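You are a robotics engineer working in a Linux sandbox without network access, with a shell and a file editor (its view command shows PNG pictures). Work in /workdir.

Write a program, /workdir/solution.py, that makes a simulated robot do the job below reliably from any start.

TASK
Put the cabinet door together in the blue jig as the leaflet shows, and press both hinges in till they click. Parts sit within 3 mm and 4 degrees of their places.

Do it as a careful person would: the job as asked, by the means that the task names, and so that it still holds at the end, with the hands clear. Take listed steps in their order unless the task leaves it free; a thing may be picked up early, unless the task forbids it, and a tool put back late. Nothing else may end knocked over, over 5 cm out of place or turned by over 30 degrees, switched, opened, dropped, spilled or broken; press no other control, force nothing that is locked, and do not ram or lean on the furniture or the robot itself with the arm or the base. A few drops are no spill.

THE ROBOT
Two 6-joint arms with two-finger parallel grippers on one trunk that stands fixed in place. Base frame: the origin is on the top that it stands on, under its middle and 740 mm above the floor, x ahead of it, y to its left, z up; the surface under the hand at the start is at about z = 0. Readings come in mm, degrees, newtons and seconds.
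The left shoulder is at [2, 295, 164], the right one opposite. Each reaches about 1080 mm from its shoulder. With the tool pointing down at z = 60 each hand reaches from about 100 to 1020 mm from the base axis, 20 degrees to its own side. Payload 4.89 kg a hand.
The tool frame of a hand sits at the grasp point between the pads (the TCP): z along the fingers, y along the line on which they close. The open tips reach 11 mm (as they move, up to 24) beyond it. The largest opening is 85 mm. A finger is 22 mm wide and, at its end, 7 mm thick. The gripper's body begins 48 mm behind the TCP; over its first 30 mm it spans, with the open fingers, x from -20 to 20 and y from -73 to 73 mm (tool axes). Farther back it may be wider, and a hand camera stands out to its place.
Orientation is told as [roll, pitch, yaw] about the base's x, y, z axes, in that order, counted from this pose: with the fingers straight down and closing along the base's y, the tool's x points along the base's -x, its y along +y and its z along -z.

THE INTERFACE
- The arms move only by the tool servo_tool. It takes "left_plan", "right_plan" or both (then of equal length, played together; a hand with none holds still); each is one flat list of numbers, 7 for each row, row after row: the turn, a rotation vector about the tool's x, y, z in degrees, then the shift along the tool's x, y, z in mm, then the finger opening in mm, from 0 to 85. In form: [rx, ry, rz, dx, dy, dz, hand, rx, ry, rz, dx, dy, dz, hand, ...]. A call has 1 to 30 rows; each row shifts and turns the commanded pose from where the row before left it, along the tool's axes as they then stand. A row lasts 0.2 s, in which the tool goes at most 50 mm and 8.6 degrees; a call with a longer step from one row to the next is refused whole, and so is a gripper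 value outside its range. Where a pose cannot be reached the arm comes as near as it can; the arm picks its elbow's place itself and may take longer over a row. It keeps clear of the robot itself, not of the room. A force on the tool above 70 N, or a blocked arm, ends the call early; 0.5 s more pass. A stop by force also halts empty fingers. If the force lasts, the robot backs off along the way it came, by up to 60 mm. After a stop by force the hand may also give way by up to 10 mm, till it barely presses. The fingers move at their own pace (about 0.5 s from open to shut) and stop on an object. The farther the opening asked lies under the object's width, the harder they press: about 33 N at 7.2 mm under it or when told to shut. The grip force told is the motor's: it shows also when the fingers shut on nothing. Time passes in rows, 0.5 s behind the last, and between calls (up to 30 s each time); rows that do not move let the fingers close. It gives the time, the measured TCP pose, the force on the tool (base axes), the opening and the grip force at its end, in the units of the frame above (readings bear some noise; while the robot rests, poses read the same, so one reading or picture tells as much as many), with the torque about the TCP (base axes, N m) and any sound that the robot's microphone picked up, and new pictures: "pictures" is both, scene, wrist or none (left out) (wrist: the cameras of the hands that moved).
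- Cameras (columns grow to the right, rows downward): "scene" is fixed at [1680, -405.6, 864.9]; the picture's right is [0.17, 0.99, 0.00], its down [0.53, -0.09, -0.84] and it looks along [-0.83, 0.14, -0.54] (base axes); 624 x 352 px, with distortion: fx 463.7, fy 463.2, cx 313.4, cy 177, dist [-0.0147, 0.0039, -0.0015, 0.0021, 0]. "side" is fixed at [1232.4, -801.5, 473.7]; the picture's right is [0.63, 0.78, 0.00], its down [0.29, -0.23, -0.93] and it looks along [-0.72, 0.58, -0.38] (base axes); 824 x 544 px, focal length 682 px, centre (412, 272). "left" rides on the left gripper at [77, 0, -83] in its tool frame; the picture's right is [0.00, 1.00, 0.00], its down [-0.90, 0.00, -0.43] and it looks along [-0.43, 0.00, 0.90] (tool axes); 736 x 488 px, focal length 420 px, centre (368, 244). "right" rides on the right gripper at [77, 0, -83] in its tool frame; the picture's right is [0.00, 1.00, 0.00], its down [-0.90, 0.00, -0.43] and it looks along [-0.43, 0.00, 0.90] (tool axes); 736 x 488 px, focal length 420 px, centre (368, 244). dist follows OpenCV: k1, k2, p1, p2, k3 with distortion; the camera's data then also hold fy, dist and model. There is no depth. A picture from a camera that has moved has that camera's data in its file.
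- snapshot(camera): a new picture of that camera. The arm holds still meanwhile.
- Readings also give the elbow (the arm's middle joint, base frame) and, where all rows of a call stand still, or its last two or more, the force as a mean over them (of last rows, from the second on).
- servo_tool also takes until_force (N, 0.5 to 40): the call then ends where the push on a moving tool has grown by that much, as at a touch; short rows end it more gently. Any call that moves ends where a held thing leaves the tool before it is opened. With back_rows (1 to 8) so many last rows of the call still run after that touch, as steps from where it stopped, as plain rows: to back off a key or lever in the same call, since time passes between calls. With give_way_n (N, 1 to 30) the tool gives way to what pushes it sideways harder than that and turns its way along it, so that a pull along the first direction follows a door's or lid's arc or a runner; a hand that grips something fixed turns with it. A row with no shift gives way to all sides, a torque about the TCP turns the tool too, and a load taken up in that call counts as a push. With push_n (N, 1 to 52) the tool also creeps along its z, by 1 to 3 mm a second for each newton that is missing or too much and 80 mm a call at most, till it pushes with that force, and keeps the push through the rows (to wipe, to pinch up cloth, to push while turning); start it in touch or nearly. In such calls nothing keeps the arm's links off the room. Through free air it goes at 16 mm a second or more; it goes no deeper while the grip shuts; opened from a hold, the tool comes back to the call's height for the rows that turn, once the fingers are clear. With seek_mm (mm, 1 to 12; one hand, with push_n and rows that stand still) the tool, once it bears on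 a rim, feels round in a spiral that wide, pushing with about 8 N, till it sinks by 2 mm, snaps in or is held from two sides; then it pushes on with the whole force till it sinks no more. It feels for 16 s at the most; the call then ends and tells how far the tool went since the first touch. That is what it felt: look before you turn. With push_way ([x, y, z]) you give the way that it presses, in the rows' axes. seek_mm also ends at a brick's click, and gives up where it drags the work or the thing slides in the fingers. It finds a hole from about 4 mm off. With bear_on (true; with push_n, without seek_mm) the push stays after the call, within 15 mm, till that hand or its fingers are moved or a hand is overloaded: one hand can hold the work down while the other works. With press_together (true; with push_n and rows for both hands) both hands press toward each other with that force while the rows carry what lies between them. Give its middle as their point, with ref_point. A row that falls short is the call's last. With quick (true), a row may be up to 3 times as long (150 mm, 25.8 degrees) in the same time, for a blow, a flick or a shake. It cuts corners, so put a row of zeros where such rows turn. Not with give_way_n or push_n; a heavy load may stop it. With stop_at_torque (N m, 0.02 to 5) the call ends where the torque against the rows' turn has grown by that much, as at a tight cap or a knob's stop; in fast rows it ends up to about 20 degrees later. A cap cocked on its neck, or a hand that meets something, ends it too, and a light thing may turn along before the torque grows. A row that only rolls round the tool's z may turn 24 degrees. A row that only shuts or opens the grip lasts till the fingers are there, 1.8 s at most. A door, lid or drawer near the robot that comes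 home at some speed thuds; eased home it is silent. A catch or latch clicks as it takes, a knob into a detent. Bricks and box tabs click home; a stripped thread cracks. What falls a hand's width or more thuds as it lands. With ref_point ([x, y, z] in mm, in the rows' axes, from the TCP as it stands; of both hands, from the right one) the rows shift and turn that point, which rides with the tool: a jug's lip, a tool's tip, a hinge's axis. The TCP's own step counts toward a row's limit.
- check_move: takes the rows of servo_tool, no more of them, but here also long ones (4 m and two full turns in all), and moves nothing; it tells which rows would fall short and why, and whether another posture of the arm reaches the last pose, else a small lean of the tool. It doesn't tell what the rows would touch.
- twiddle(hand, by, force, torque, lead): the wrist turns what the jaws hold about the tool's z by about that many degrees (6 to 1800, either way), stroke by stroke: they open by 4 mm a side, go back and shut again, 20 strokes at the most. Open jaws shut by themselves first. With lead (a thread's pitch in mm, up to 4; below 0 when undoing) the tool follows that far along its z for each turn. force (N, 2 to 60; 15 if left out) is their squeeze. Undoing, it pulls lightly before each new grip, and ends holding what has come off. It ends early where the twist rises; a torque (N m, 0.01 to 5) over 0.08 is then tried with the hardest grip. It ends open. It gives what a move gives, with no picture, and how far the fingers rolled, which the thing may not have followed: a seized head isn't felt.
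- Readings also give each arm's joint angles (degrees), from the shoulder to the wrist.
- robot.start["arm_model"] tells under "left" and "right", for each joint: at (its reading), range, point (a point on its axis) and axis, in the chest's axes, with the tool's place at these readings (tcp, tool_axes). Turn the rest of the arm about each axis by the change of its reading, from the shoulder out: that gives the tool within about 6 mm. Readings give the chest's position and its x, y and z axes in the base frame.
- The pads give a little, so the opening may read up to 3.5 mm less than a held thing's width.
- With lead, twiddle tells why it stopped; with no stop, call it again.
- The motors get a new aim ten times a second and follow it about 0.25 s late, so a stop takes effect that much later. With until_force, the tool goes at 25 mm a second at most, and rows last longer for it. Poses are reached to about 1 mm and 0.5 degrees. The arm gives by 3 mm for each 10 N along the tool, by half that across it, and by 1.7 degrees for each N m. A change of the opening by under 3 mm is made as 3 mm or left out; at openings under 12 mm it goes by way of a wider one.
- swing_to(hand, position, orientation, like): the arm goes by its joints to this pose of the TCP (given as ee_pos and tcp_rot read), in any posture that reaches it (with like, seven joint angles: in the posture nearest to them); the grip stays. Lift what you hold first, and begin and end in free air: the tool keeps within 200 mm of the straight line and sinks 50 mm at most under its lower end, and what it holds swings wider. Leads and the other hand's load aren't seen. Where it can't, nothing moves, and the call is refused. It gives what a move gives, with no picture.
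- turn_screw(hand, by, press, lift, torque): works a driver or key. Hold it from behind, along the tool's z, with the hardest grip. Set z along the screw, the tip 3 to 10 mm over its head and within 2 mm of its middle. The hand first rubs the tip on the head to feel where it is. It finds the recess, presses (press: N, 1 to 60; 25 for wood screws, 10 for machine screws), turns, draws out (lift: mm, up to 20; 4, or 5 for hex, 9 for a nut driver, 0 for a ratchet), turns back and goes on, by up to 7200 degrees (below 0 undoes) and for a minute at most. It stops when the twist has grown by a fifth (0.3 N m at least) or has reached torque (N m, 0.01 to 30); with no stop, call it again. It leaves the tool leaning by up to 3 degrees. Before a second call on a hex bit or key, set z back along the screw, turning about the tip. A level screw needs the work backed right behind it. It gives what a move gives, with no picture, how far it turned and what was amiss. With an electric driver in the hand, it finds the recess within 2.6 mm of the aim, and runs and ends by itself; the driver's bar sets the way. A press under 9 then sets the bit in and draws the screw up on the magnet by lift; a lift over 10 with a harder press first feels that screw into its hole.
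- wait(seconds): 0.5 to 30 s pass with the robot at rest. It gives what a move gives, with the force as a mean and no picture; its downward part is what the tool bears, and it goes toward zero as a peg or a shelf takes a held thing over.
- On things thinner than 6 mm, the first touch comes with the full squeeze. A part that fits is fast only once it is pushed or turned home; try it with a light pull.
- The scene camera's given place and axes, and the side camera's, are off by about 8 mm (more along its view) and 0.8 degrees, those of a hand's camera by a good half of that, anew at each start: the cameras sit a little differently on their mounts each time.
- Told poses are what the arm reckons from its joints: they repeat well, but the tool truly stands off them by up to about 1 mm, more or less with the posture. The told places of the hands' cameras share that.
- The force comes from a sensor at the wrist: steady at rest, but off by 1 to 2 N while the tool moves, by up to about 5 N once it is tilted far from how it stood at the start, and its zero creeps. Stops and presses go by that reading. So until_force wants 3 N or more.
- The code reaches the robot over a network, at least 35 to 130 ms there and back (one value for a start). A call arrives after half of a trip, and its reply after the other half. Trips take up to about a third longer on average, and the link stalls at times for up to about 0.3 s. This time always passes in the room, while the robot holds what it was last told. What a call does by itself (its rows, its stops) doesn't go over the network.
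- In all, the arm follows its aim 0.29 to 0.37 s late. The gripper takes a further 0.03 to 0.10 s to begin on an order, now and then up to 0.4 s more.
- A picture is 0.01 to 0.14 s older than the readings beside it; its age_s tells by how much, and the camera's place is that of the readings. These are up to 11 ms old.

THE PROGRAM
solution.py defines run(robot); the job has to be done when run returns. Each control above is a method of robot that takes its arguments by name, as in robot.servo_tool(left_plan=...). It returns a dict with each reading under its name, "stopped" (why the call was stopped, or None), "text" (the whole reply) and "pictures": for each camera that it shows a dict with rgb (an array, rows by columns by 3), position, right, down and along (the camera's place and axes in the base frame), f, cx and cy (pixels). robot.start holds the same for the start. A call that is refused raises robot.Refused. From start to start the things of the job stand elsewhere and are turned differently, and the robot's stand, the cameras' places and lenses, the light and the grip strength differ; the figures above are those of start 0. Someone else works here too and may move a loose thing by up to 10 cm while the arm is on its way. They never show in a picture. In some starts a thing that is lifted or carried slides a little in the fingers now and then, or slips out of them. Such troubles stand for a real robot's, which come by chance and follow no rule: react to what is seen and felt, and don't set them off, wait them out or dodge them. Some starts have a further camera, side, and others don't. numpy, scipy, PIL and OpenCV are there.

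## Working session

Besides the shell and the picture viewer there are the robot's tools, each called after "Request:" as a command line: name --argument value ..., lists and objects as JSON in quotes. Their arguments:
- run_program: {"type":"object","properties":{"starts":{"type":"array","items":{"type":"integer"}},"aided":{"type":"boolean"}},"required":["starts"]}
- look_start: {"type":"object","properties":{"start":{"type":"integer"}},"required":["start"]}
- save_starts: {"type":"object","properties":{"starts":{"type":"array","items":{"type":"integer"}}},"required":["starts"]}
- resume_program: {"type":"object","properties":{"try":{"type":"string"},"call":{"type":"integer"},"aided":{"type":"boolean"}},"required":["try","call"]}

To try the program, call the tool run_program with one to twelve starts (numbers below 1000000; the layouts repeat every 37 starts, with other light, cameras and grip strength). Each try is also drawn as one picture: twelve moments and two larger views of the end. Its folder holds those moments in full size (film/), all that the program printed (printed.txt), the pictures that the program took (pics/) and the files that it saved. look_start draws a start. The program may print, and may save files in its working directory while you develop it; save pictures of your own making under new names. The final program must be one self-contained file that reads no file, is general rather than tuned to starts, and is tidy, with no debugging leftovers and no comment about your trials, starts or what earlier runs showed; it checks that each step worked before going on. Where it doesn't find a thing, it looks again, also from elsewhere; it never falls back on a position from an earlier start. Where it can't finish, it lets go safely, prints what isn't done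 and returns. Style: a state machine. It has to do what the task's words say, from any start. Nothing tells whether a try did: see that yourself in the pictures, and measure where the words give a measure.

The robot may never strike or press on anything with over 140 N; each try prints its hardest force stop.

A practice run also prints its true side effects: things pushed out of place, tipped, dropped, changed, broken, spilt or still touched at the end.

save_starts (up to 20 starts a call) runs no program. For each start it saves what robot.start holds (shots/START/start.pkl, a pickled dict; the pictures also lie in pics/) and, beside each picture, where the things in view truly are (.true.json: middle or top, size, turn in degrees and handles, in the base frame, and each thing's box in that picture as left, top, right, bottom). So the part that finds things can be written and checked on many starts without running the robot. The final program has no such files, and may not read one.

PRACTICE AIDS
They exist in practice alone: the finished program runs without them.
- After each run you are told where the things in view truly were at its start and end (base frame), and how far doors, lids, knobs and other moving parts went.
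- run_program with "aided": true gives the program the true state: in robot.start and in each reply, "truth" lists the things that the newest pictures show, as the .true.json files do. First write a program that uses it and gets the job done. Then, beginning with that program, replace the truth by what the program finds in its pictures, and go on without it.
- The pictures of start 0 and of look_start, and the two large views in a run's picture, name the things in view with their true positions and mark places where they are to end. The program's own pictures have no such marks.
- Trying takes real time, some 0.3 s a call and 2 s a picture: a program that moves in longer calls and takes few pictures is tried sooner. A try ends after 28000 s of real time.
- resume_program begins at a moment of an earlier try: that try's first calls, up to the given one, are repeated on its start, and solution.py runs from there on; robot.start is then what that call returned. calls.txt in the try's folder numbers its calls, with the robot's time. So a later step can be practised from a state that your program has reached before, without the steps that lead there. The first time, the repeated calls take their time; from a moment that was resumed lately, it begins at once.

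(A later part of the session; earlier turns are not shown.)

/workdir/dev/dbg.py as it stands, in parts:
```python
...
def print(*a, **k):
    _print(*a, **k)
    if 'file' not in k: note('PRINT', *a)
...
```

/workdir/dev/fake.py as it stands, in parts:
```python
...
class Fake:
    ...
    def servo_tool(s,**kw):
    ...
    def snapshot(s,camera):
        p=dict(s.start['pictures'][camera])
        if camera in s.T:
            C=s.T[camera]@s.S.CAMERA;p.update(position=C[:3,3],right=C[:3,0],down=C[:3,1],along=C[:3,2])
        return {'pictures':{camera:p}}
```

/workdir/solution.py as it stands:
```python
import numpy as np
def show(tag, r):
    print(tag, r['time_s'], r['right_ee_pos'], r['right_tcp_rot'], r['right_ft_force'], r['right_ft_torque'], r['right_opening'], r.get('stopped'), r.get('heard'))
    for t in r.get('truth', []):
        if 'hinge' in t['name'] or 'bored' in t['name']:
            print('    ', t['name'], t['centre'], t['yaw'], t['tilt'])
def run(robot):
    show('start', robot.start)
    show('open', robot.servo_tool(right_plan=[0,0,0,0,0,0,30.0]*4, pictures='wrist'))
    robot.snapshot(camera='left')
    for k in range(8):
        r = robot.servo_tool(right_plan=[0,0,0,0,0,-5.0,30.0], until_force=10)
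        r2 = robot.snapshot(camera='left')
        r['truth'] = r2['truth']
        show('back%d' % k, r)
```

```bash
cd /workdir; cp dev/final_034.py solution.py; grep -h "hinge has not stayed" runs/0{2,3}*/printed.txt | wc -l; grep -l "hinge has not stayed" runs/0{2,3}*/printed.txt; python3 - <<'EOF'
import glob,re
for f in sorted(glob.glob('/workdir/runs/03[25]_*/log.txt')):
    L=open(f).read().split('\n')
    kind=None
    for i,l in enumerate(L):
        if l.startswith('choose'): kind=l.split()[1]
        if l.startswith('released') and kind=='hinge':
            j=i
            while not L[j].startswith('lead'): j-=1
            n=0;k=j
            while not L[k].startswith('steered'):
                n+=L[k].startswith('lead');k-=1
            print(f.split('/')[-2][4:], n, L[j][:110]); print('          ',l)
EOF
```

```text
4
runs/031_start54/printed.txt
runs/031_start58/printed.txt
runs/034_start32/printed.txt
start74 12 lead [-0.12 -0.68 -0.12 -0.11  0.02  0.2 ] [-0.71 -2.83  0.6 ] [-0.08 -0.02  0.02] 0.03
           released [-0.04 -2.17 -0.54  0.35  0.04  0.01] 0.92
start74 11 lead [ 0.19 -1.67  0.39 -0.25 -0.2   0.08] [ 1.41 -5.94  0.49] [-0.18  0.03  0.13] -0.07
           released [ 0.25 -2.46 -0.3   0.27 -0.06 -0.03] 0.89
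start75 11 lead [ 0.07 -0.83 -0.36 -0.21  0.13 -0.13] [ 0.14 -2.83 -0.1 ] [-0.08  0.04  0.1 ] 0.04
           released [-0.36 -2.04 -0.72  0.18  0.01 -0.11] 0.91
start75 11 lead [-0.01 -1.77 -0.31 -0.01 -0.07  0.24] [ 0.35 -3.18  1.3 ] [-0.12  0.05  0.02] 0.03
           released [ 0.24 -2.3  -0.32  0.29 -0.15 -0.04] 0.88
start78 11 lead [-0.3  -1.87 -0.22 -0.12 -0.22  0.04] [-0.57 -3.82  0.1 ] [-0.11 -0.03 -0.08] 0.01
           released [-0.28 -2.26 -1.03  0.45  0.03  0.2 ] 0.90
start78 10 lead [ 0.03 -2.96 -0.35 -0.44 -0.17 -0.24] [ 0.92 -4.6   0.7 ] [ 0.01 -0.02  0.03] -0.08
           released [ 0.59 -2.68 -0.44  0.44 -0.1   0.03] 0.87
start79 10 lead [ 0.48 -2.18 -0.21 -0.45 -0.1  -0.  ] [-0.14 -3.39  0.6 ] [-0.16 -0.04  0.02] -0.03
           released [-0.04 -3.14 -0.51  0.61 -0.22 -0.02] 0.92
start79 10 lead [-0.11 -2.36 -0.13 -0.09 -0.01 -0.4 ] [ 0.49 -3.89  1.3 ] [-0.08 -0.1  -0.04] -0.13
           released [ 0.36 -2.67 -0.33  0.58  0.02  0.01] 0.91
start80 11 lead [ 0.08 -1.14  0.19 -0.11  0.07 -0.13] [ 1.27 -3.68  0.5 ] [-0.04  0.04  0.11] -0.05
           released [ 0.5  -2.03 -0.72 -0.15 -0.17 -0.1 ] 0.54
start80 11 lead [-0.15 -1.21 -0.22  0.11  0.13  0.16] [-0.78 -2.76  1.3 ] [-0.07  0.03  0.12] 0.03
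           released [-0.09 -2.13 -0.57  0.07  0.1  -0.01] 0.89
start81 11 lead [ 0.71 -1.31  0.   -0.22 -0.09  0.1 ] [-0.7  -3.82  1.7 ] [-0.22 -0.01 -0.02] 0.04
           released [-0.34 -2.23 -0.79  0.27 -0.12 -0.15] 0.85
start81 10 lead [-0.15 -2.34 -0.18 -0.36  0.17 -0.07] [ 0.71 -3.82  0.3 ] [-0.18  0.08  0.07] -0.01
           released [ 0.12 -2.75 -0.81 -0.43 -0.15  0.01] 0.66
start83 11 lead [-0.23 -1.6   0.38 -0.29 -0.12 -0.03] [ 0.14 -3.25  0.1 ] [-0.23  0.03 -0.02] 0.02
           released [-0.16 -3.16 -0.49  0.53 -0.08 -0.01] 0.91
start83 10 lead [ 0.04 -1.98 -0.08 -0.26  0.44 -0.07] [-0.57 -3.54  0.2 ] [-0.09 -0.04 -0.01] 0.00
           released [ 0.36 -2.81 -0.34  0.07  0.14  0.12] 0.85
start84 10 lead [-0.07 -1.9  -0.44 -0.36 -0.13 -0.06] [-0.57 -3.96  1.3 ] [0.03 0.03 0.01] 0.01
           released [-0.13 -2.38 -0.48  0.49  0.16  0.12] 0.86
start84 10 lead [ 0.42 -1.79  0.28 -0.1   0.06 -0.12] [-0.01 -3.54  0.1 ] [-0.04 -0.01  0.03] -0.01
           released [ 0.59 -3.15 -0.26  0.62 -0.05  0.07] 0.86
start87 11 lead [-0.26 -1.14 -0.24 -0.14 -0.21  0.24] [ 0.43 -3.39 -0.11] [-0.04 -0.01 -0.02] -0.01
           released [-0.14 -2.25 -0.59  0.02 -0.03  0.09] 0.90
start87 11 lead [ 0.03 -1.71  0.23 -0.12  0.13  0.25] [ 0.64 -4.03  0.19] [-0.06  0.02  0.04] -0.02
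           released [ 0.19 -2.78 -0.64  0.13  0.16  0.05] 0.82
start90 11 lead [-0.49 -0.86  0.32 -0.01 -0.04  0.13] [-0.35 -3.04  1.3 ] [-0.21 -0.06 -0.12] -0.04
           released [-0.94 -2.23 -0.87 -0.28  0.03 -0.12] 0.55
start90 10 lead [ 0.2  -2.06 -0.27 -0.45 -0.31  0.15] [ 0.99 -3.68  0.49] [-0.18  0.04 -0.09] -0.09
           released [-0.43 -2.14 -0.96  0.03 -0.14 -0.03] 0.82
start97 11 lead [-0.01 -1.17 -0.12 -0.27  0.45 -0.03] [-0.35 -2.9   0.  ] [-0.12  0.01  0.02] 0.04
           released [-0.15 -2.46 -0.7   0.6  -0.15 -0.09] 0.79
start97 12 lead [ 0.26 -0.88 -0.38 -0.22  0.09 -0.07] [-0.43 -3.11  1.3 ] [-0.14  0.03 -0.03] 0.06
           released [ 0.19 -2.23 -0.36  0.34  0.19 -0.31] 0.88
start98 11 lead [ 0.11 -1.4  -0.49 -0.07  0.11  0.08] [ 0.07 -3.61  0.5 ] [-0.09 -0.01  0.06] -0.01
           released [-0.78 -2.36 -0.57  0.25 -0.13 -0.08] 0.77
start98 11 lead [ 0.13 -1.75 -0.38 -0.27  0.01  0.03] [ 0.7  -4.38 -0.1 ] [-0.16  0.06  0.17] -0.00
           released [ 0.35 -2.29 -0.56  0.38  0.    0.03] 0.89
start106 11 lead [ 0.04 -1.66  0.6  -0.52  0.03  0.01] [-1.27 -4.67  0.4 ] [-0.21 -0.08 -0.04] 0.09
           released [ 0.26 -3.42  1.37 -0.47 -0.31 -0.15] 0.64
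start106 10 lead [-0.04 -1.59 -0.33 -0.36 -0.26  0.09] [-0.   -2.83 -0.1 ] [ 0.03 -0.01 -0.  ] -0.01
           released [-0.17 -1.51 -0.92  0.05  0.06  0.15] 0.72
start143 12 lead [ 0.27 -1.3  -0.45 -0.29  0.11 -0.15] [-0.42 -4.53  0.9 ] [-0.16  0.06 -0.01] 0.11
           released [ 0.12 -2.32 -0.92  0.43  0.04 -0.29] 0.84
start143 11 lead [ 0.01 -1.37  0.1  -0.15 -0.12 -0.07] [-0.85 -3.54  0.3 ] [-0.17 -0.1  -0.01] -0.02
           released [-0.3  -2.64 -0.46  0.35 -0.32 -0.07] 0.94
start32 10 lead [-0.2  -1.66  0.5  -0.22  0.17  0.02] [-0.42 -2.97 -0.  ] [-0.11 -0.05 -0.04] 0.01
           released [ 0.05 -2.73 -0.43 -0.4  -0.02  0.13] 0.66
start32 11 lead [-0.36 -1.12  0.15 -0.36  0.04  0.09] [ 0.14 -3.96  0.1 ] [-0.09 -0.01  0.04] -0.02
           released [-0.27 -2.6  -0.34  0.28 -0.08 -0.06] 0.91
start69 11 lead [-0.09 -1.45 -0.02 -0.19 -0.11 -0.12] [-0.35 -2.76 -0.2 ] [-0.2  -0.06  0.02] -0.01
           released [-0.03 -1.4  -1.12  0.07 -0.06 -0.02] 0.88
start69 11 lead [-0.24 -1.47 -0.11 -0.38  0.02  0.25] [-0.77 -3.89  0.9 ] [-0.21 -0.01 -0.03] 0.07
           released [-0.14 -1.78 -0.74 -0.19 -0.   -0.19] 0.90
```

```bash
cd /workdir; for s in 54 58; do echo == $s; grep -n -B22 -A3 "hinge has not stayed" runs/031_start$s/log.txt | cut -c1-170; done
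cat > solution.py <<'EOF'
import numpy as np
from scipy.spatial.transform import Rotation as Ro
def show(tag, r):
    print(tag, r['time_s'], r['right_ee_pos'], r['right_ft_force'], r['right_ft_torque'], r['right_opening'], r.get('stopped'), r.get('heard'))
    for t in r.get('truth', []):
        if ('hinge' in t['name'] and t['centre'][2] > 100) or 'bored' in t['name']:
            print('    ', t['name'], t['centre'], t['yaw'], t['tilt'])
def run(robot):
    R = Ro.from_euler('xyz', robot.start['right_tcp_rot'], degrees=True).as_matrix() @ np.diag([-1., 1, -1])
    d = R.T @ np.array([1, 1, 0]) / 2 ** .5
    for k in range(4):
        r = robot.servo_tool(right_plan=[0,0,0,*(0.6 * d),0.0] + [0,0,0,0,0,0,0.0] * 3)
        r['truth'] = robot.snapshot(camera='left')['truth']
        show('ease%d' % k, r)
    r = robot.servo_tool(right_plan=[0,0,0,0,0,0,30.0]*4)
    r['truth'] = robot.snapshot(camera='left')['truth']
    show('open', r)
    r = robot.servo_tool(right_plan=[0,0,0,0,0,-5.0,30.0]*8, until_force=10)
    r['truth'] = robot.snapshot(camera='left')['truth']
    show('back', r)
EOF
```

```text
== 54
343-measured [ 0.21 -0.27  1.   -0.61 -0.82  0.13] sup 0.68 242 kit 0.87 [0.81 0.75 0.82 0.   0.75] [110 275  71   0 430]
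344-gate [ -0.07 -16.12   0.58  -0.13   0.06   0.18]
345-weak
346-jitter [2.02 0.01 0.1  0.25 0.07 0.11]
347-measured [ 1.76  0.3  -0.02  0.61  0.35  0.06] sup 0.81 407 kit 0.93 [0.85 0.81 0.   0.   0.79] [244 372   0   0 463]
348-gate [  0.1  -16.01  -0.15  -0.37  -0.07   0.23]
349-STATE insert 1153.30 532
350-steered [  0.1  -16.01  -0.15  -0.37  -0.07   0.23]
351-lead [  0.46 -14.67  -0.25  -0.37  -0.07   0.23] [-0.14  0.14  0.  ] [-0.01 -0.03 -0.01] -0.01
352-lead [  0.53 -13.05   0.55  -0.37  -0.07   0.23] [-0.21 -0.49 -0.7 ] [ 0.13 -0.04 -0.03] -0.02
353-lead [ -0.1  -11.98   0.25  -0.37  -0.07   0.23] [-0.71 -0.14 -0.9 ] [ 0.12 -0.09 -0.06] -0.02
354-lead [-0.36 -9.44  0.07 -0.07  0.21  0.21] [-0.21 -1.06 -0.9 ] [ 0.16 -0.09 -0.06] -0.07
355-lead [-0.15 -7.95 -0.33 -0.07  0.21  0.21] [-0.   -0.99 -0.7 ] [ 0.16 -0.03 -0.01] -0.03
356-lead [ 0.07 -6.75  0.17 -0.07  0.21  0.21] [-0.85 -0.99 -0.6 ] [ 0.13 -0.1  -0.07] -0.02
357-lead [ 0.28 -5.05  0.24  0.03  0.21  0.21] [ 0.14 -0.99 -0.3 ] [ 0.13 -0.    0.01] -0.01
358-lead [ 0.36 -3.14 -0.16  0.03  0.21  0.21] [-0.   -0.28  0.1 ] [ 0.03 -0.01  0.01] -0.01
359-lead [ 0.36 -3.14 -0.16  0.03  0.21  0.21] [ 0.07 -0.21  0.2 ] [ 0.01 -0.01  0.01] -0.01
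360-lead [ 0.15 -1.66  0.25  0.03  0.21  0.21] [-0.21 -0.49  0.1 ] [ 0.04 -0.05 -0.01] -0.03
361-lead [-0.25 -1.02  0.08 -0.07  0.14  0.24] [ 0.99 -1.42 -0.  ] [ 0.01 -0.08 -0.01] -0.17
362-lead [-0.14 -0.95  0.07 -0.37  0.21  0.21] [-0.15 -4.24  0.09] [-0.1  -0.06 -0.02] -0.04
363-STATE release 1171.20 544
364-released [ 0.18 -1.29 -0.06  0.13 -0.41 -0.18] 0.33
365:PRINT release: the hinge has not stayed in its place
366-STATE recover 1176.10 548
367-STATE survey 1181.50 549
368-kit [ 535.68 -186.4     0.56   -0.06   -0.11  135.08] 0.91 [array([ 3.65,  2.33, -4.72,  0.03, -0.13, -0.02]), array([-2.2 ,  2.36,  7.71, -0.03,  0.31, -0.21])]
== 58
251-STATE line_up 840.20 367
252-jitter [ 0.01  0.    0.   -0.11 -0.01 -0.04]
253-measured [ 1.83  0.48  0.39 -0.79 -0.34 -0.08] sup 0.82 208 kit 0.81 [0.91 0.77 0.76 0.   0.94] [356 263  90   0 393]
254-gate [ -0.13 -14.6    0.04   0.24   0.09  -0.18]
255-weak
256-jitter [-0.    0.   -0.    0.01  0.    0.  ]
257-measured [-0.17  0.3  -0.08  0.51  0.23  0.05] sup 0.77 404 kit 0.88 [0.9  0.8  0.87 0.   0.88] [525 297  73   0 536]
258-gate [ -0.36 -14.41  -0.4    0.07  -0.    -0.31]
259-STATE insert 863.60 378
260-steered [ -0.01 -16.18  -0.1    0.07  -0.    -0.31]
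261-lead [  0.13 -14.91   0.7    0.07  -0.    -0.31] [ 0.14 -0.14  0.3 ] [0.   0.01 0.01] -0.00
262-lead [ -0.01 -13.49   0.51   0.07  -0.    -0.31] [ 0.28 -0.28  0.2 ] [0.02 0.02 0.02] -0.01
263-lead [  0.06 -12.01   0.41   0.07  -0.    -0.31] [ 0.21 -0.5   0.3 ] [0.04 0.02 0.03] -0.00
264-lead [  0.14 -10.66   0.21   0.07  -0.    -0.31] [ 0.28 -0.57  0.1 ] [0.07 0.04 0.03] 0.01
265-lead [ 0.14 -9.2   0.75 -0.03 -0.   -0.31] [ 0.42 -0.57 -0.3 ] [0.01 0.03 0.03] -0.02
266-lead [ 0.71 -6.99  0.42  0.07 -0.   -0.31] [ 0.42 -0.57  0.1 ] [0.06 0.04 0.03] -0.01
267-lead [ 0.5  -5.5   0.22  0.07 -0.   -0.31] [ 0.35 -0.5   0.3 ] [0.02 0.04 0.03] -0.01
268-lead [ 0.32 -4.3   0.42  0.07  0.08 -0.26] [ 0.35 -0.92 -0.2 ] [0.08 0.05 0.04] 0.01
269-lead [ 0.71 -3.17  0.22  0.07 -0.   -0.31] [ 0.28 -0.85  0.1 ] [0.08 0.03 0.03] -0.00
270-lead [ 0.37 -2.31  0.83 -0.23 -0.   -0.21] [ 0.28 -3.25 -1.2 ] [-0.06  0.02  0.07] -0.01
271-STATE release 880.30 389
272-released [ 0.06 -1.23 -1.06 -0.59 -0.05 -0.29] 0.43
273:PRINT release: the hinge has not stayed in its place
274-STATE recover 885.40 393
275-STATE survey 896.60 396
276-kit [ 534.62 -187.87    1.01   -0.09   -0.09  135.09] 0.88 [array([ 1.66,  2.57,  1.19, -0.27,  0.49,  0.19]), array([-3.14, -2.01, -5.58, -0.53,  0.08,  0.35])]
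```

Request:
resume_program --try "034_start32" --call 638 --aided true

```text
start 32: the program ran to its end; ended at 1569 s after 12 calls; force stops 0; side effects: none; picture: runs/038_start32/film.png
truly, at the start (base frame, mm): plain stile middle [734.0, -240.0, 41.0], turned -44.0 degrees; tenoned rail middle [904.0, -363.0, 36.0], turned -36.0 degrees; tenoned rail middle [843.0, -461.0, 22.0], turned 24.0 degrees; door panel middle [438.0, -78.0, 74.0], turned 135.0 degrees; bored stile middle [763.0, -170.0, 41.0], turned -45.0 degrees; press-in hinge middle [655.0, 16.0, 12.0], turned 46.0 degrees; press-in hinge middle [344.0, -115.0, 23.0], turned -53.0 degrees; door jig middle [626.0, -307.0, 119.0], turned 135.0 degrees; carton leaflet middle [438.0, -757.0, 133.0], turned -45.0 degrees; door leaflet middle [665.0, -655.0, 133.0], turned 136.0 degrees
truly, at the end (base frame, mm): plain stile middle [647.0, -287.0, 53.0], turned -45.0 degrees; tenoned rail middle [733.0, -373.0, 134.0], turned 135.0 degrees; tenoned rail middle [561.0, -201.0, 134.0], turned -45.0 degrees; door panel middle [647.0, -286.0, 132.0], turned -45.0 degrees; bored stile middle [648.0, -288.0, 216.0], turned -45.0 degrees; press-in hinge middle [743.0, -314.0, 40.0], turned -45.0 degrees; press-in hinge middle [343.0, -115.0, 23.0], turned -53.0 degrees; door jig middle [626.0, -308.0, 119.0], turned 135.0 degrees; door kit board middle [675.0, -258.0, 17.0], turned 135.0 degrees; door leaflet middle [665.0, -655.0, 133.0], turned 136.0 degrees
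ease0 1558.9 [734.1, -323.3, 267.3] [1.8, 1.7, 1.2] [0.09, 0.0, 0.01] 16.0 None None
     bored stile [648.0, -288.0, 216.0] -45.0 88
     press-in hinge [718.0, -339.0, 245.0] -45.0 87
ease1 1560.8 [734.3, -323.0, 267.2] [0.9, 0.6, -0.2] [0.07, -0.02, 0.02] 16.0 None None
     bored stile [648.0, -288.0, 216.0] -45.0 89
     press-in hinge [718.0, -339.0, 245.0] -45.0 87
ease2 1562.4 [734.4, -322.8, 267.1] [0.7, 0.3, -0.2] [0.09, -0.01, 0.0] 16.0 None None
     bored stile [648.0, -288.0, 216.0] -45.0 89
     press-in hinge [718.0, -339.0, 245.0] -45.0 87
ease3 1564.1 [735.4, -321.8, 266.7] [0.0, -0.8, -0.2] [0.16, -0.04, -0.01] 16.0 None None
     bored stile [648.0, -288.0, 216.0] -45.0 90
     press-in hinge [719.0, -338.0, 244.0] -45.0 87
open 1566.0 [735.4, -321.7, 266.6] [-0.1, -0.6, 0.2] [0.12, -0.05, 0.0] 30.0 None thud
     bored stile [648.0, -288.0, 216.0] -45.0 90
back 1568.6 [749.2, -308.0, 301.6] [-0.1, -0.7, -0.3] [0.11, -0.02, -0.01] 30.0 None None
     bored stile [648.0, -288.0, 216.0] -45.0 90
```

```bash
cd /workdir; cp dev/final_034.py solution.py; ls runs/038_start32/pics runs/037_start32/pics; python3 - <<'EOF'
import cv2,glob,numpy as np
fs=sorted(glob.glob('/workdir/runs/038_start32/pics/*left.png'))
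print(fs)
ims=[cv2.imread(f) for f in fs]
g=sorted(glob.glob('/workdir/runs/037_start32/pics/*.png'))
ims=[ims[-6],ims[-3],cv2.imread('/workdir/runs/034_start32/pics/601_right.png') if glob.glob('/workdir/runs/034_start32/pics/601_right.png') else cv2.imread('/workdir/runs/034_start32/pics/601_left.png'),cv2.imread(g[-1])]
cv2.imwrite('/tmp/a.png',np.vstack([np.hstack(ims[:2]),np.hstack(ims[2:])]))
EOF
```

```text
runs/037_start32/pics:
698_right.json
698_right.png
699_left.json
699_left.png
701_left.json
701_left.png
703_left.json
703_left.png
705_left.json
705_left.png
707_left.json
707_left.png
709_left.json
709_left.png
711_left.json
711_left.png
713_left.json
713_left.png
715_left.json
715_left.png

runs/038_start32/pics:
699_left.json
699_left.png
701_left.json
701_left.png
703_left.json
703_left.png
705_left.json
705_left.png
707_left.json
707_left.png
709_left.json
709_left.png
['/workdir/runs/038_start32/pics/699_left.png', '/workdir/runs/038_start32/pics/701_left.png', '/workdir/runs/038_start32/pics/703_left.png', '/workdir/runs/038_start32/pics/705_left.png', '/workdir/runs/038_start32/pics/707_left.png', '/workdir/runs/038_start32/pics/709_left.png'][ WARN:0@0.079] global loadsave.cpp:275 findDecoder imread_('/workdir/runs/034_start32/pics/601_left.png'): can't open/read file: check file path/integrity
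Traceback (most recent call last):
  File "<stdin>", line 7, in <module>
ValueError: all the input arrays must have same number of dimensions, but the array at index 0 has 1 dimension(s) and the array at index 1 has 3 dimension(s)
```

View /tmp/a.png

```text
The path /tmp/a.png does not exist. Please provide a valid path.
```

```bash
cd /workdir; ls runs/034_start32/pics | grep png | awk -F_ '$1>625 && $1<720' | tr '\n' ' '; python3 - <<'EOF'
import cv2,glob,numpy as np
P='/workdir/runs/'
ims=[cv2.imread(P+f) for f in ['038_start32/pics/699_left.png','038_start32/pics/705_left.png','037_start32/pics/698_right.png','037_start32/pics/715_left.png']]
cv2.imwrite('/tmp/a.png',np.vstack([np.hstack(ims[:2]),np.hstack(ims[2:])]))
EOF
```

```text
626_right.png 628_right.png 631_right.png 634_right.png 636_right.png 645_right.png 649_left.png 653_right.png 654_left.png 657_left.png 698_left.png 699_right.png 709_left.png 712_left.png 716_left.png 
```

View /tmp/a.png

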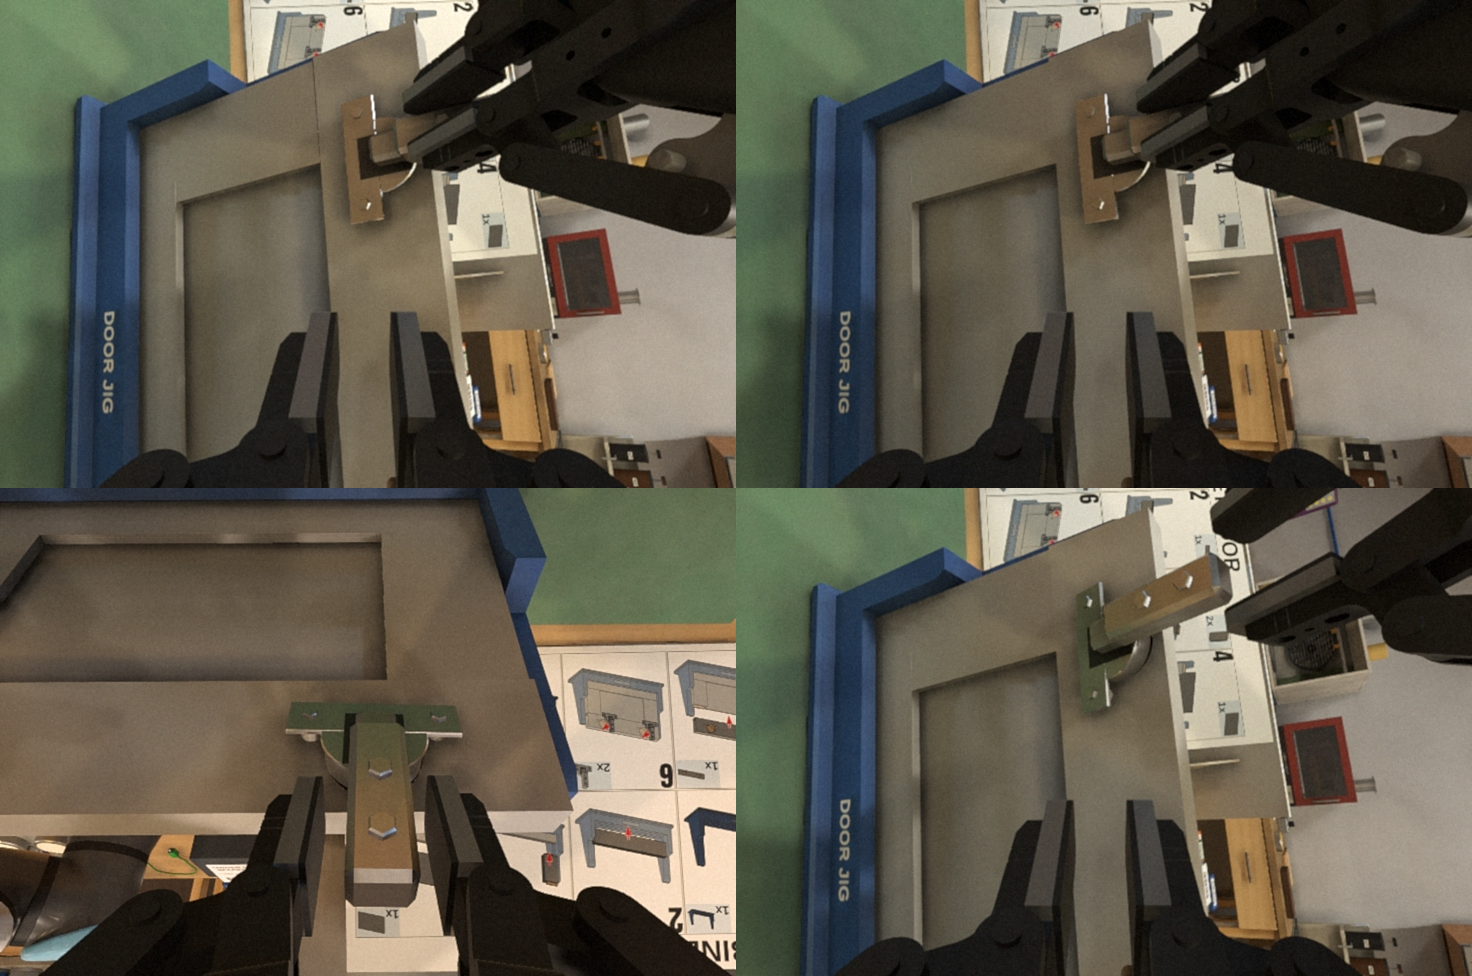

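```bash
cd /workdir; python3 - <<'EOF'
import glob,re,collections
C=collections.Counter()
for f in sorted(glob.glob('/workdir/runs/0[23]*/log.txt')):
    L=open(f).read().split('\n')
    kind=None
    for i,l in enumerate(L):
        if l.startswith('choose'): kind=l.split()[1]
        if l.startswith('steered') and kind=='hinge':
            j=i+1;n=h=0
            while j<len(L) and not L[j].startswith('STATE'):
                n+=L[j].startswith('lead');h+=L[j].startswith('hop');j+=1
            C[min(n//5*5,40)]+=1
            if n>14: print(f.split('/')[-2], i, n,h, L[j:j+3])
print(sorted(C.items()))
EOF
grep -h -E "robot's body|out of reach|fingers do not get round" runs/0{28,29,30,31,32,34,35}*/printed.txt | cut -c1-150 | sort | uniq -c; cat runs/0{28,31,32,34,35}*/printed.txt | cut -c1-90 | sed -E 's/(left|right)/H/g' | sort | uniq -c | sort -rn
```

```text
[(5, 1), (10, 115)]
      1 hand_over: the left arm did not get through: left hand out of reach, approached as far as the arm can
      1 hand_over: the right arm did not get through: right hand out of reach, approached as far as the arm can
     12 carry: the hinge slipped in the H hand
      8 survey: not found: a hinge
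      8 drag: no grip is found for the panel
      5 carry: the bored stile slipped in the H hand
      4 release: the hinge has not stayed in its place
      4 carry: the panel slipped in the H hand
      4 Not done: a hinge is not in its place.
      3 survey: no free way for the H arm
      3 drag: no grip is found for the hinge
      3 carry: the rail slipped in the H hand
      2 take: the plain stile slipped in the H hand
      2 take: the hinge has moved
      2 carry: the plain stile slipped in the H hand
      1 take: the rail slipped in the H hand
      1 take: the hinge slipped in the H hand
      1 take: the fingers do not close on the hinge
      1 survey: the H arm did not get through: stopped in row 1 (H hand): the held thing l
      1 press: the hinge does not click
      1 locate: the hinge is not where it was
      1 line_up: the rail meets something on its way
      1 line_up: the rail has slid too far in the fingers
      1 hand_over: the H arm did not get through: H hand out of reach, approached as far as 
      1 hand_over: the H arm did not get through: H hand out of reach, approached as far a
      1 Not done: a panel is not in its place.
      1 Not done: a bored stile is not in its place.
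```

```bash
cd /workdir; cat > solution.py <<'EOF'
import numpy as np
from scipy.spatial.transform import Rotation as Ro
K = np.array([[-1, 1, 0], [-1, -1, 0], [0, 0, 2 ** .5]]).T / 2 ** .5
np.set_printoptions(precision=2, suppress=True)
def show(tag, r):
    print(tag, np.array(r['right_ee_pos']) @ K, np.array(r['right_ft_force']) @ K, np.array(r['right_ft_torque']) @ K, r['right_opening'], r.get('stopped'), r.get('heard'),
      [(t['centre'], t['yaw'], t['tilt']) for t in r.get('truth', []) if ('hinge' in t['name'] and t['centre'][2] > 100) or 'bored' in t['name']])
def run(robot):
    R = Ro.from_euler('xyz', robot.start['right_tcp_rot'], degrees=True).as_matrix() @ np.diag([-1., 1, -1])
    d = R.T @ np.array([-1, -1, 0]) / 2 ** .5
    show('start', robot.start)
    for k in range(11):
        r = robot.servo_tool(right_plan=[0,0,0,*(1.5 * d),0.0] + [0,0,0,0,0,0,0.0] * 3)
        if k % 2 == 0: r['truth'] = robot.snapshot(camera='left')['truth']
        show('in%d' % k, r)
        if np.linalg.norm(r['right_ft_force']) > 7: break
    robot.snapshot(camera='right')
EOF
```

```text
(no output)
```

Request:
resume_program --try "034_start32" --call 603 --aided true

```text
start 32: the program ran to its end; ended at 1513 s after 10 calls; force stops 0; side effects: door hinge1 is still touched; picture: runs/039_start32/film.png
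truly, at the start (base frame, mm): plain stile middle [734.0, -240.0, 41.0], turned -44.0 degrees; tenoned rail middle [904.0, -363.0, 36.0], turned -36.0 degrees; tenoned rail middle [843.0, -461.0, 22.0], turned 24.0 degrees; door panel middle [438.0, -78.0, 74.0], turned 135.0 degrees; bored stile middle [763.0, -170.0, 41.0], turned -45.0 degrees; press-in hinge middle [655.0, 16.0, 12.0], turned 46.0 degrees; press-in hinge middle [344.0, -115.0, 23.0], turned -53.0 degrees; door jig middle [626.0, -307.0, 119.0], turned 135.0 degrees; carton leaflet middle [438.0, -757.0, 133.0], turned -45.0 degrees; door leaflet middle [665.0, -655.0, 133.0], turned 136.0 degrees
truly, at the end (base frame, mm): plain stile middle [647.0, -287.0, 53.0], turned -45.0 degrees; tenoned rail middle [733.0, -372.0, 134.0], turned 135.0 degrees; tenoned rail middle [561.0, -200.0, 134.0], turned -45.0 degrees; door panel middle [647.0, -286.0, 133.0], turned -45.0 degrees; bored stile middle [647.0, -287.0, 216.0], turned -45.0 degrees; press-in hinge middle [723.0, -331.0, 242.0], turned -45.0 degrees; press-in hinge middle [344.0, -115.0, 23.0], turned -53.0 degrees; door jig middle [626.0, -307.0, 119.0], turned 135.0 degrees; door kit board middle [675.0, -258.0, 17.0], turned 135.0 degrees; door leaflet middle [665.0, -655.0, 133.0], turned 136.0 degrees
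start [-745.08 -305.97  263.9 ] [-0.49  0.49 -0.4 ] [-0.14 -0.08 -0.01] 16.0 None None [([647.0, -287.0, 216.0], -45.0, 90), ([727.0, -327.0, 242.0], -45.0, 87)]
in0 [-744.87 -304.48  263.6 ] [-0.49  0.21 -0.6 ] [-0.09 -0.08  0.  ] 16.0 None None [([647.0, -287.0, 216.0], -45.0, 90), ([726.0, -328.0, 241.0], -45.0, 87)]
in1 [-745.08 -303.14  263.6 ] [-0.42  0.14 -0.7 ] [-0.07 -0.07  0.01] 16.0 None None [([647.0, -287.0, 216.0], -45.0, 90), ([725.0, -329.0, 241.0], -45.0, 87)]
in2 [-744.87 -301.65  264.3 ] [-0.35  0.35 -0.9 ] [-0.09 -0.05  0.01] 16.0 None None [([647.0, -287.0, 216.0], -45.0, 90), ([724.0, -330.0, 242.0], -45.0, 87)]
in3 [-744.8  -300.31  263.8 ] [-0.57  0.14 -0.7 ] [-0.06 -0.08 -0.01] 16.0 None None [([647.0, -287.0, 216.0], -45.0, 90), ([723.0, -330.0, 242.0], -45.0, 87)]
in4 [-744.94 -299.88  263.9 ] [ 0.   -3.11 -0.9 ] [-0.22 -0.06 -0.04] 16.0 None None [([647.0, -287.0, 216.0], -45.0, 90), ([723.0, -331.0, 242.0], -45.0, 87)]
in5 [-744.94 -299.32  264.3 ] [-0.78 -7.   -0.3 ] [-0.43 -0.02 -0.04] 16.0 None None [([647.0, -287.0, 216.0], -45.0, 90), ([723.0, -331.0, 242.0], -45.0, 86)]
```

```bash
cd /workdir; cp dev/final_034.py solution.py; python3 - <<'EOF'
import cv2,glob,numpy as np
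P='/workdir/runs/034_start32/pics/'
ims=[cv2.imread(P+f+'.png') for f in ['645_right','649_left','653_right','657_left']]
cv2.imwrite('/tmp/a.png',np.vstack([np.hstack(ims[:2]),np.hstack(ims[2:])]))
EOF
cat src/p4_vision.py
```

```text
# ---------------------------------------------------------------- seeing

class Thing:
    """A shape at a pose.  slack is how far a fit may move it: mm and degrees on its own axes."""

    def __init__(self, kind, T=None, slack=None):
        self.kind, self.pose, self.slack = kind, T, slack
        self.shape = KIT if kind == 'kit' else SHAPES[kind]
        self.support = self.seen = self.merit = 0.0

    @property
    def middle(self):
        return moved(self.pose, self.shape.middle[None])[0]

    @property
    def solids(self):
        return self.shape.solids.at(self.pose)

    @property
    def evidence(self):
        """Edges that were found speak for the pose, those that were missed against it."""
        return (self.support - 0.6) * self.seen

    @contextlib.contextmanager
    def supposed(self, T):
        before, self.pose = self.pose, T
        try:
            yield
        finally:
            self.pose = before


def solids_of(things, base=None):
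    return Solids((base.faces if base else []) + [f for thing in things for f in thing.solids.faces])


class Sight:
    """A camera's place and lens, and what of the robot stands in its way."""

    def __init__(self, T, lens, size, fingers=None, balls=None):
        self.pose, self.lens, self.size = T, np.array(lens, float), np.array(size)
        self.fingers, self.balls = fingers, balls

    def local(self, points):
        return (points - self.pose[:3, 3]) @ self.pose[:3, :3]

    def pixels(self, points):
        p = self.local(points)
        return p[..., :2] / np.maximum(p[..., 2:], 1) * self.lens[0] + self.lens[1:]

    def rays(self, pixels):
        return np.c_[(pixels - self.lens[1:]) / self.lens[0], np.ones(len(pixels))] @ self.pose[:3, :3].T

    def robot_hit(self, rays):
        """Per ray: the share of its length at which it meets the robot."""
        share = np.full(len(rays), np.inf)
        if self.fingers is not None:
            share = self.fingers.hit(np.zeros(3), rays @ self.pose[:3, :3], 1.2)[0]
        if self.balls is not None:
            to, length = self.balls[:, :3] - self.pose[:3, 3], np.linalg.norm(rays, axis=1)
            along = (rays / length[:, None]).astype(np.float32) @ to.T.astype(np.float32)
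            inside = along ** 2 - ((to ** 2).sum(1) - self.balls[:, 3] ** 2).astype(np.float32)
            enter = np.where((inside > 0) & (along > 0), along - np.sqrt(abs(inside)), np.inf)
            share = np.minimum(share, enter.min(1) / length)
        return share

    def shows(self, points, solids):
        uv = self.pixels(points)
        shown = ((uv > 5) & (uv < self.size - 6)).all(1) & (self.local(points)[:, 2] > 25)
        rays = points[shown] - self.pose[:3, 3]
        shown[shown] = (solids.hit(self.pose[:3, 3], rays, -0.12)[0] >= 1) & (self.robot_hit(rays) >= 1)
        return shown

    def lone_edges(self, thing, solids):
        """Which edge points show, and for each of them 1 / the number of edges that run together there."""
        world = moved(thing.pose, thing.shape.edges)
        shown = self.shows(world, solids)
        if shown.sum() < 3:
            return shown, np.ones(shown.sum())
        uv, along = self.edge_terms(thing, shown)[:2]
        world, tangents = world[shown], thing.shape.tangents[shown] @ thing.pose[:3, :3].T
        spacing = thing.shape.step * self.lens[0] / self.local(world)[:, 2]
        i, j = cKDTree(uv).query_pairs(np.median(spacing) / 2 + 3, output_type='ndarray').T
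        apart = uv[j] - uv[i]
        together = ((abs((along[i] * along[j]).sum(1)) > 0.9) & (abs((apart * along[i]).sum(1)) < spacing[i] / 2)
                    & (abs(apart[:, 0] * along[i, 1] - apart[:, 1] * along[i, 0]) < 2.5)
                    & (np.linalg.norm(np.cross(world[j] - world[i], tangents[i]), axis=1) > 0.8))
        return shown, 1 / (1 + np.bincount(np.r_[i[together], j[together]], minlength=len(uv)))

    def edge_terms(self, thing, chosen):
        """For edge points: pixel, direction in the picture, and how the distance across the
        edge changes with a step of the thing and with a step of the camera."""
        points, R = thing.shape.edges[chosen], thing.pose[:3, :3]
        world = moved(thing.pose, points)
        uv, p = self.pixels(world), self.local(world)
        along = (self.pixels(world + 0.1 * thing.shape.tangents[chosen] @ R.T) - uv) * p[:, 2:] / self.lens[0] * 10
        facing = np.clip(np.linalg.norm(along, axis=1) * 2 - 0.3, 0, 1)
        along = unit(along)
        across = np.c_[-along[:, 1], along[:, 0]]
        g = np.c_[across, -(across * p[:, :2]).sum(1) / p[:, 2]] * self.lens[0] / p[:, 2:]
        h = g @ self.pose[:3, :3].T @ R
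        return uv, along, facing, np.c_[h, np.radians(np.cross(points, h))], -np.c_[g, np.radians(np.cross(p, g))]

    def knowledge(self, thing, solids):
        """The information matrix that this sight gives about the thing's pose."""
        shown, lone = self.lone_edges(thing, solids)
        if len(lone) < 3:
            return np.zeros((6, 6))
        _, _, facing, J, _ = self.edge_terms(thing, shown)
        sharp = J.T @ (J * (0.02 * thing.shape.step * facing * lone ** 2)[:, None])
        return sharp @ np.linalg.inv(np.eye(6) + np.diag([0.02] * 3 + [0.005] * 3) @ sharp)


class View(Sight):
    """A picture with its camera's pose."""

    def __init__(self, picture, camera, mount=np.eye(4), fingers=None, balls=None):
        rgb = np.ascontiguousarray(picture['rgb'][..., :3], np.uint8)
        f, cx, cy = picture['f'], picture['cx'] - 0.5, picture['cy'] - 0.5
        if picture.get('dist') is not None:
            lens = np.array([[f, 0, cx], [0, picture.get('fy', f), cy], [0, 0, 1.0]])
            plain = np.array([[f, 0, cx], [0, f, cy], [0, 0, 1.0]])
            rgb = cv2.undistort(rgb, lens, np.array(picture['dist'], float), None, plain)
        turned = Rotation.from_matrix(np.array([picture[k] for k in ('right', 'down', 'along')]).T)
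        self.told, self.camera = pose(turned.as_matrix(), picture['position']), camera
        super().__init__(self.told @ mount, (f, cx, cy), rgb.shape[1::-1], fingers, balls)
        self.wobble = np.zeros(6)
        self.image = cv2.GaussianBlur(rgb.astype(np.float32), (0, 0), 0.7)

    def tints(self):
        """Per pixel: log red over green, log blue over green, log green."""
        log = np.log(cv2.GaussianBlur(self.image, (0, 0), 0.9) + 4)
        return log[..., 0] - log[..., 1], log[..., 2] - log[..., 1], log[..., 1]

    def edge_offsets(self, uv, along, reach):
        """How far across each expected edge the picture's edge lies, and how clear it is."""
        across = np.c_[-along[:, 1], along[:, 0]]
        steps = np.arange(-reach - 1, reach + 1.01, 0.5)
        profile = 0
        for k in (-2, 0, 2):
            at = (uv[:, None] + steps[:, None] * across[:, None] + k * along[:, None]).astype(np.float32)
            profile = profile + cv2.remap(self.image, at[..., 0], at[..., 1], cv2.INTER_CUBIC,
                                          borderMode=cv2.BORDER_REPLICATE) / 3
        slope = np.linalg.norm(profile[:, 2:] - profile[:, :-2], axis=2)
        before, here, after, steps = slope[:, :-2], slope[:, 1:-1], slope[:, 2:], steps[2:-2]
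        peaks = (here > before) & (here >= after) & (here > 3)
        merit = peaks * np.sqrt(here) * np.exp(-0.5 * (steps / (0.6 * reach)) ** 2)
        best = (np.arange(len(uv)), merit.argmax(1))
        bend = np.minimum(before[best] - 2 * here[best] + after[best], -1e-6)
        offset = steps[best[1]] + np.clip(0.25 * (before[best] - after[best]) / bend, -0.5, 0.5)
        return offset, (merit[best] > 0) * np.minimum(here[best] / 14, 1)


WOBBLE = np.array([0.45] * 3 + [0.06] * 3)      # the arm's true pose about its told one
MOUNT_SLACK = np.array([4.0, 4.0, 8.0] + [0.5] * 3)


def align(views, things, reaches, mounts=None, hiding=(), wobble=False):
    """Moves the things that have slack till their edges lie on those in the pictures.

    The other things are landmarks; the hiding ones only stand in the way.  With wobble, each
    camera's pose is fitted too, and with mounts its seat on the hand.  Each thing is told the
    share of its visible edges that were found (support), and how many edges show (seen).
    """
    loose = [t for t in things if t.slack is not None]
    cameras = list(mounts or ())
    shaky = views if wobble else []
    slack = np.concatenate([t.slack for t in loose] + [MOUNT_SLACK] * len(cameras) + [WOBBLE] * len(shaky))
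    blocks = np.arange(len(slack)).reshape(-1, 6)
    origins = [t.pose for t in loose]
    seats = [view.pose @ inv(from_step(view.wobble)) for view in shaky]
    state = np.concatenate([np.zeros(6 * len(loose))] + [to_step(mounts[c]) for c in cameras]
                           + [view.wobble for view in shaky])
    for turn_number, reach in enumerate(reaches):
        if turn_number in (0, len(reaches) // 2, len(reaches) - 1):
            solids = solids_of([*things, *hiding])
            edges = [[view.lone_edges(thing, solids) for thing in things] for view in views]
        normal, pull = np.diag(slack ** -2.0), -state / slack ** 2
        found, visible = np.zeros((2, len(things)))
        for v, view in enumerate(views):
            for i, (thing, (shown, lone)) in enumerate(zip(things, edges[v])):
                if len(lone) < 3:
                    continue
                uv, along, facing, by_thing, by_camera = view.edge_terms(thing, shown)
                offset, clear = view.edge_offsets(uv, along, reach)
                weight = 0.15 * clear * facing * lone ** 2 / (1 + (offset / (0.3 * reach)) ** 2)
                counts = facing * lone * thing.shape.weights[shown]
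                close = abs(offset) < np.maximum(1.2, 0.45 * np.linalg.norm(by_thing[:, :3], axis=1))
                found[i] += counts @ (np.minimum(2 * clear, 1) * close)
                visible[i] += counts.sum()
                terms = [(blocks[len(loose) + len(cameras) + v], by_camera)] if wobble else []
                if view.camera in cameras:
                    terms.append((blocks[len(loose) + cameras.index(view.camera)], by_camera))
                if thing in loose:
                    terms.append((blocks[loose.index(thing)], by_thing))
                if terms:
                    index, J = np.concatenate([t[0] for t in terms]), np.hstack([t[1] for t in terms])
                    normal[np.ix_(index, index)] += J.T @ (J * weight[:, None])
                    pull[index] += J.T @ (weight * offset)
        state = state + np.linalg.solve(normal, pull) * (1.5 if reach > 2 else 1)
        steps = state.reshape(-1, 6)
        for thing, origin, step in zip(loose, origins, steps):
            thing.pose = origin @ from_step(step)
        for camera, step in zip(cameras, steps[len(loose):]):
            mounts[camera] = from_step(step)
        for view, seat, step in zip(shaky, seats, steps[len(loose) + len(cameras):]):
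            view.wobble = step
            view.pose = (view.told @ mounts[view.camera] if view.camera in cameras else seat) @ from_step(step)
    for i, thing in enumerate(things):
        thing.support, thing.seen = found[i] / max(visible[i], 1), visible[i]


def judged(kind, T, views, hiding):
    """A thing at this pose that is told how well the pictures bear it out."""
    thing = Thing(kind, T, np.full(6, 0.1))
    align(views, [thing], [2], hiding=hiding)
    return thing


def lookup(image, uv):
    """The image's values at pixels, and which pixels lie in it."""
    size = np.array(image.shape[1::-1])
    inside = ((uv > 0) & (uv < size - 1)).all(-1)
    at = (np.clip(uv, 0, size - 1) + 0.5).astype(np.int32)
    return image[at[..., 1], at[..., 0]], inside


def climb(poses, merit, spreads, keep, tries=16):
    """Improves the best poses by random steps of shrinking spread; the best comes first."""
    for spread, count in zip(spreads, keep):
        poses = poses[np.argsort(-merit(poses, spread))[:count]]
        for _ in range(3):
            steps = RNG.normal(size=(len(poses), tries, 6)) * spread * (RNG.random((len(poses), tries, 6)) < 0.6)
            steps[:, 0] = 0
            near = poses[:, None] @ from_step(steps.reshape(-1, 6)).reshape(-1, tries, 4, 4)
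            best = merit(near.reshape(-1, 4, 4), spread).reshape(-1, tries).argmax(1)
            poses = near[np.arange(len(poses)), best]
    return poses[np.argsort(-merit(poses, spreads[-1]))]


def spot_kit(views):
    """The kit's rough pose, from the green of the board and the blue of the jig."""
    board = np.array([(x, y, 12) for x in np.linspace(-395, 395, 24) for y in np.linspace(-148, 148, 9)
                      if abs(x) > 185 or y < 0])
    rim = np.array([(x, y, 0) for x in np.linspace(-410, 410, 24) for y in (-182, 182)]
                   + [(x, y, 0) for x in (-432, 432) for y in np.linspace(-160, 160, 12)])
    jig = np.array([(x, y, 24) for x in np.linspace(-165, 165, 10) for y in (18, 70, 122)]
                   + [(s * 155, 60, z) for s in SIDES for z in np.linspace(60, 215, 10)])
    maps = []
    for view in views:
        red, blue, _ = view.tints()
        is_blue = (blue - red > 0.35) & (blue > 0.08)
        maps.append((((red < -0.05) & (blue < -0.05)).astype(np.float32), is_blue.astype(np.float32)))

    def merit(poses, _=None):
        total = 0
        for points, colour, sign in ((board, 0, 1), (rim, 0, -1), (jig, 1, 1)):
            world = moved(poses, points)
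            seen = [lookup(m[colour], view.pixels(world)) for view, m in zip(views, maps)]
            count = sum(inside.sum(1) for _, inside in seen)
            total = total + sign * sum((value * inside).sum(1) for value, inside in seen) / (count + len(points) / 4)
        return total

    grid = box(np.arange(200, 900, 50), np.arange(-600, 600, 50), (0,))
    poses = (shift(grid)[:, None] @ turn(Z, np.arange(0, 360, 15))).reshape(-1, 4, 4)
    flat = np.array([1, 1, 0, 0, 0, 0.25])
    return climb(poses, merit, [25 * flat, 10 * flat, 3 * flat], [30, 8, 3])[0]
```

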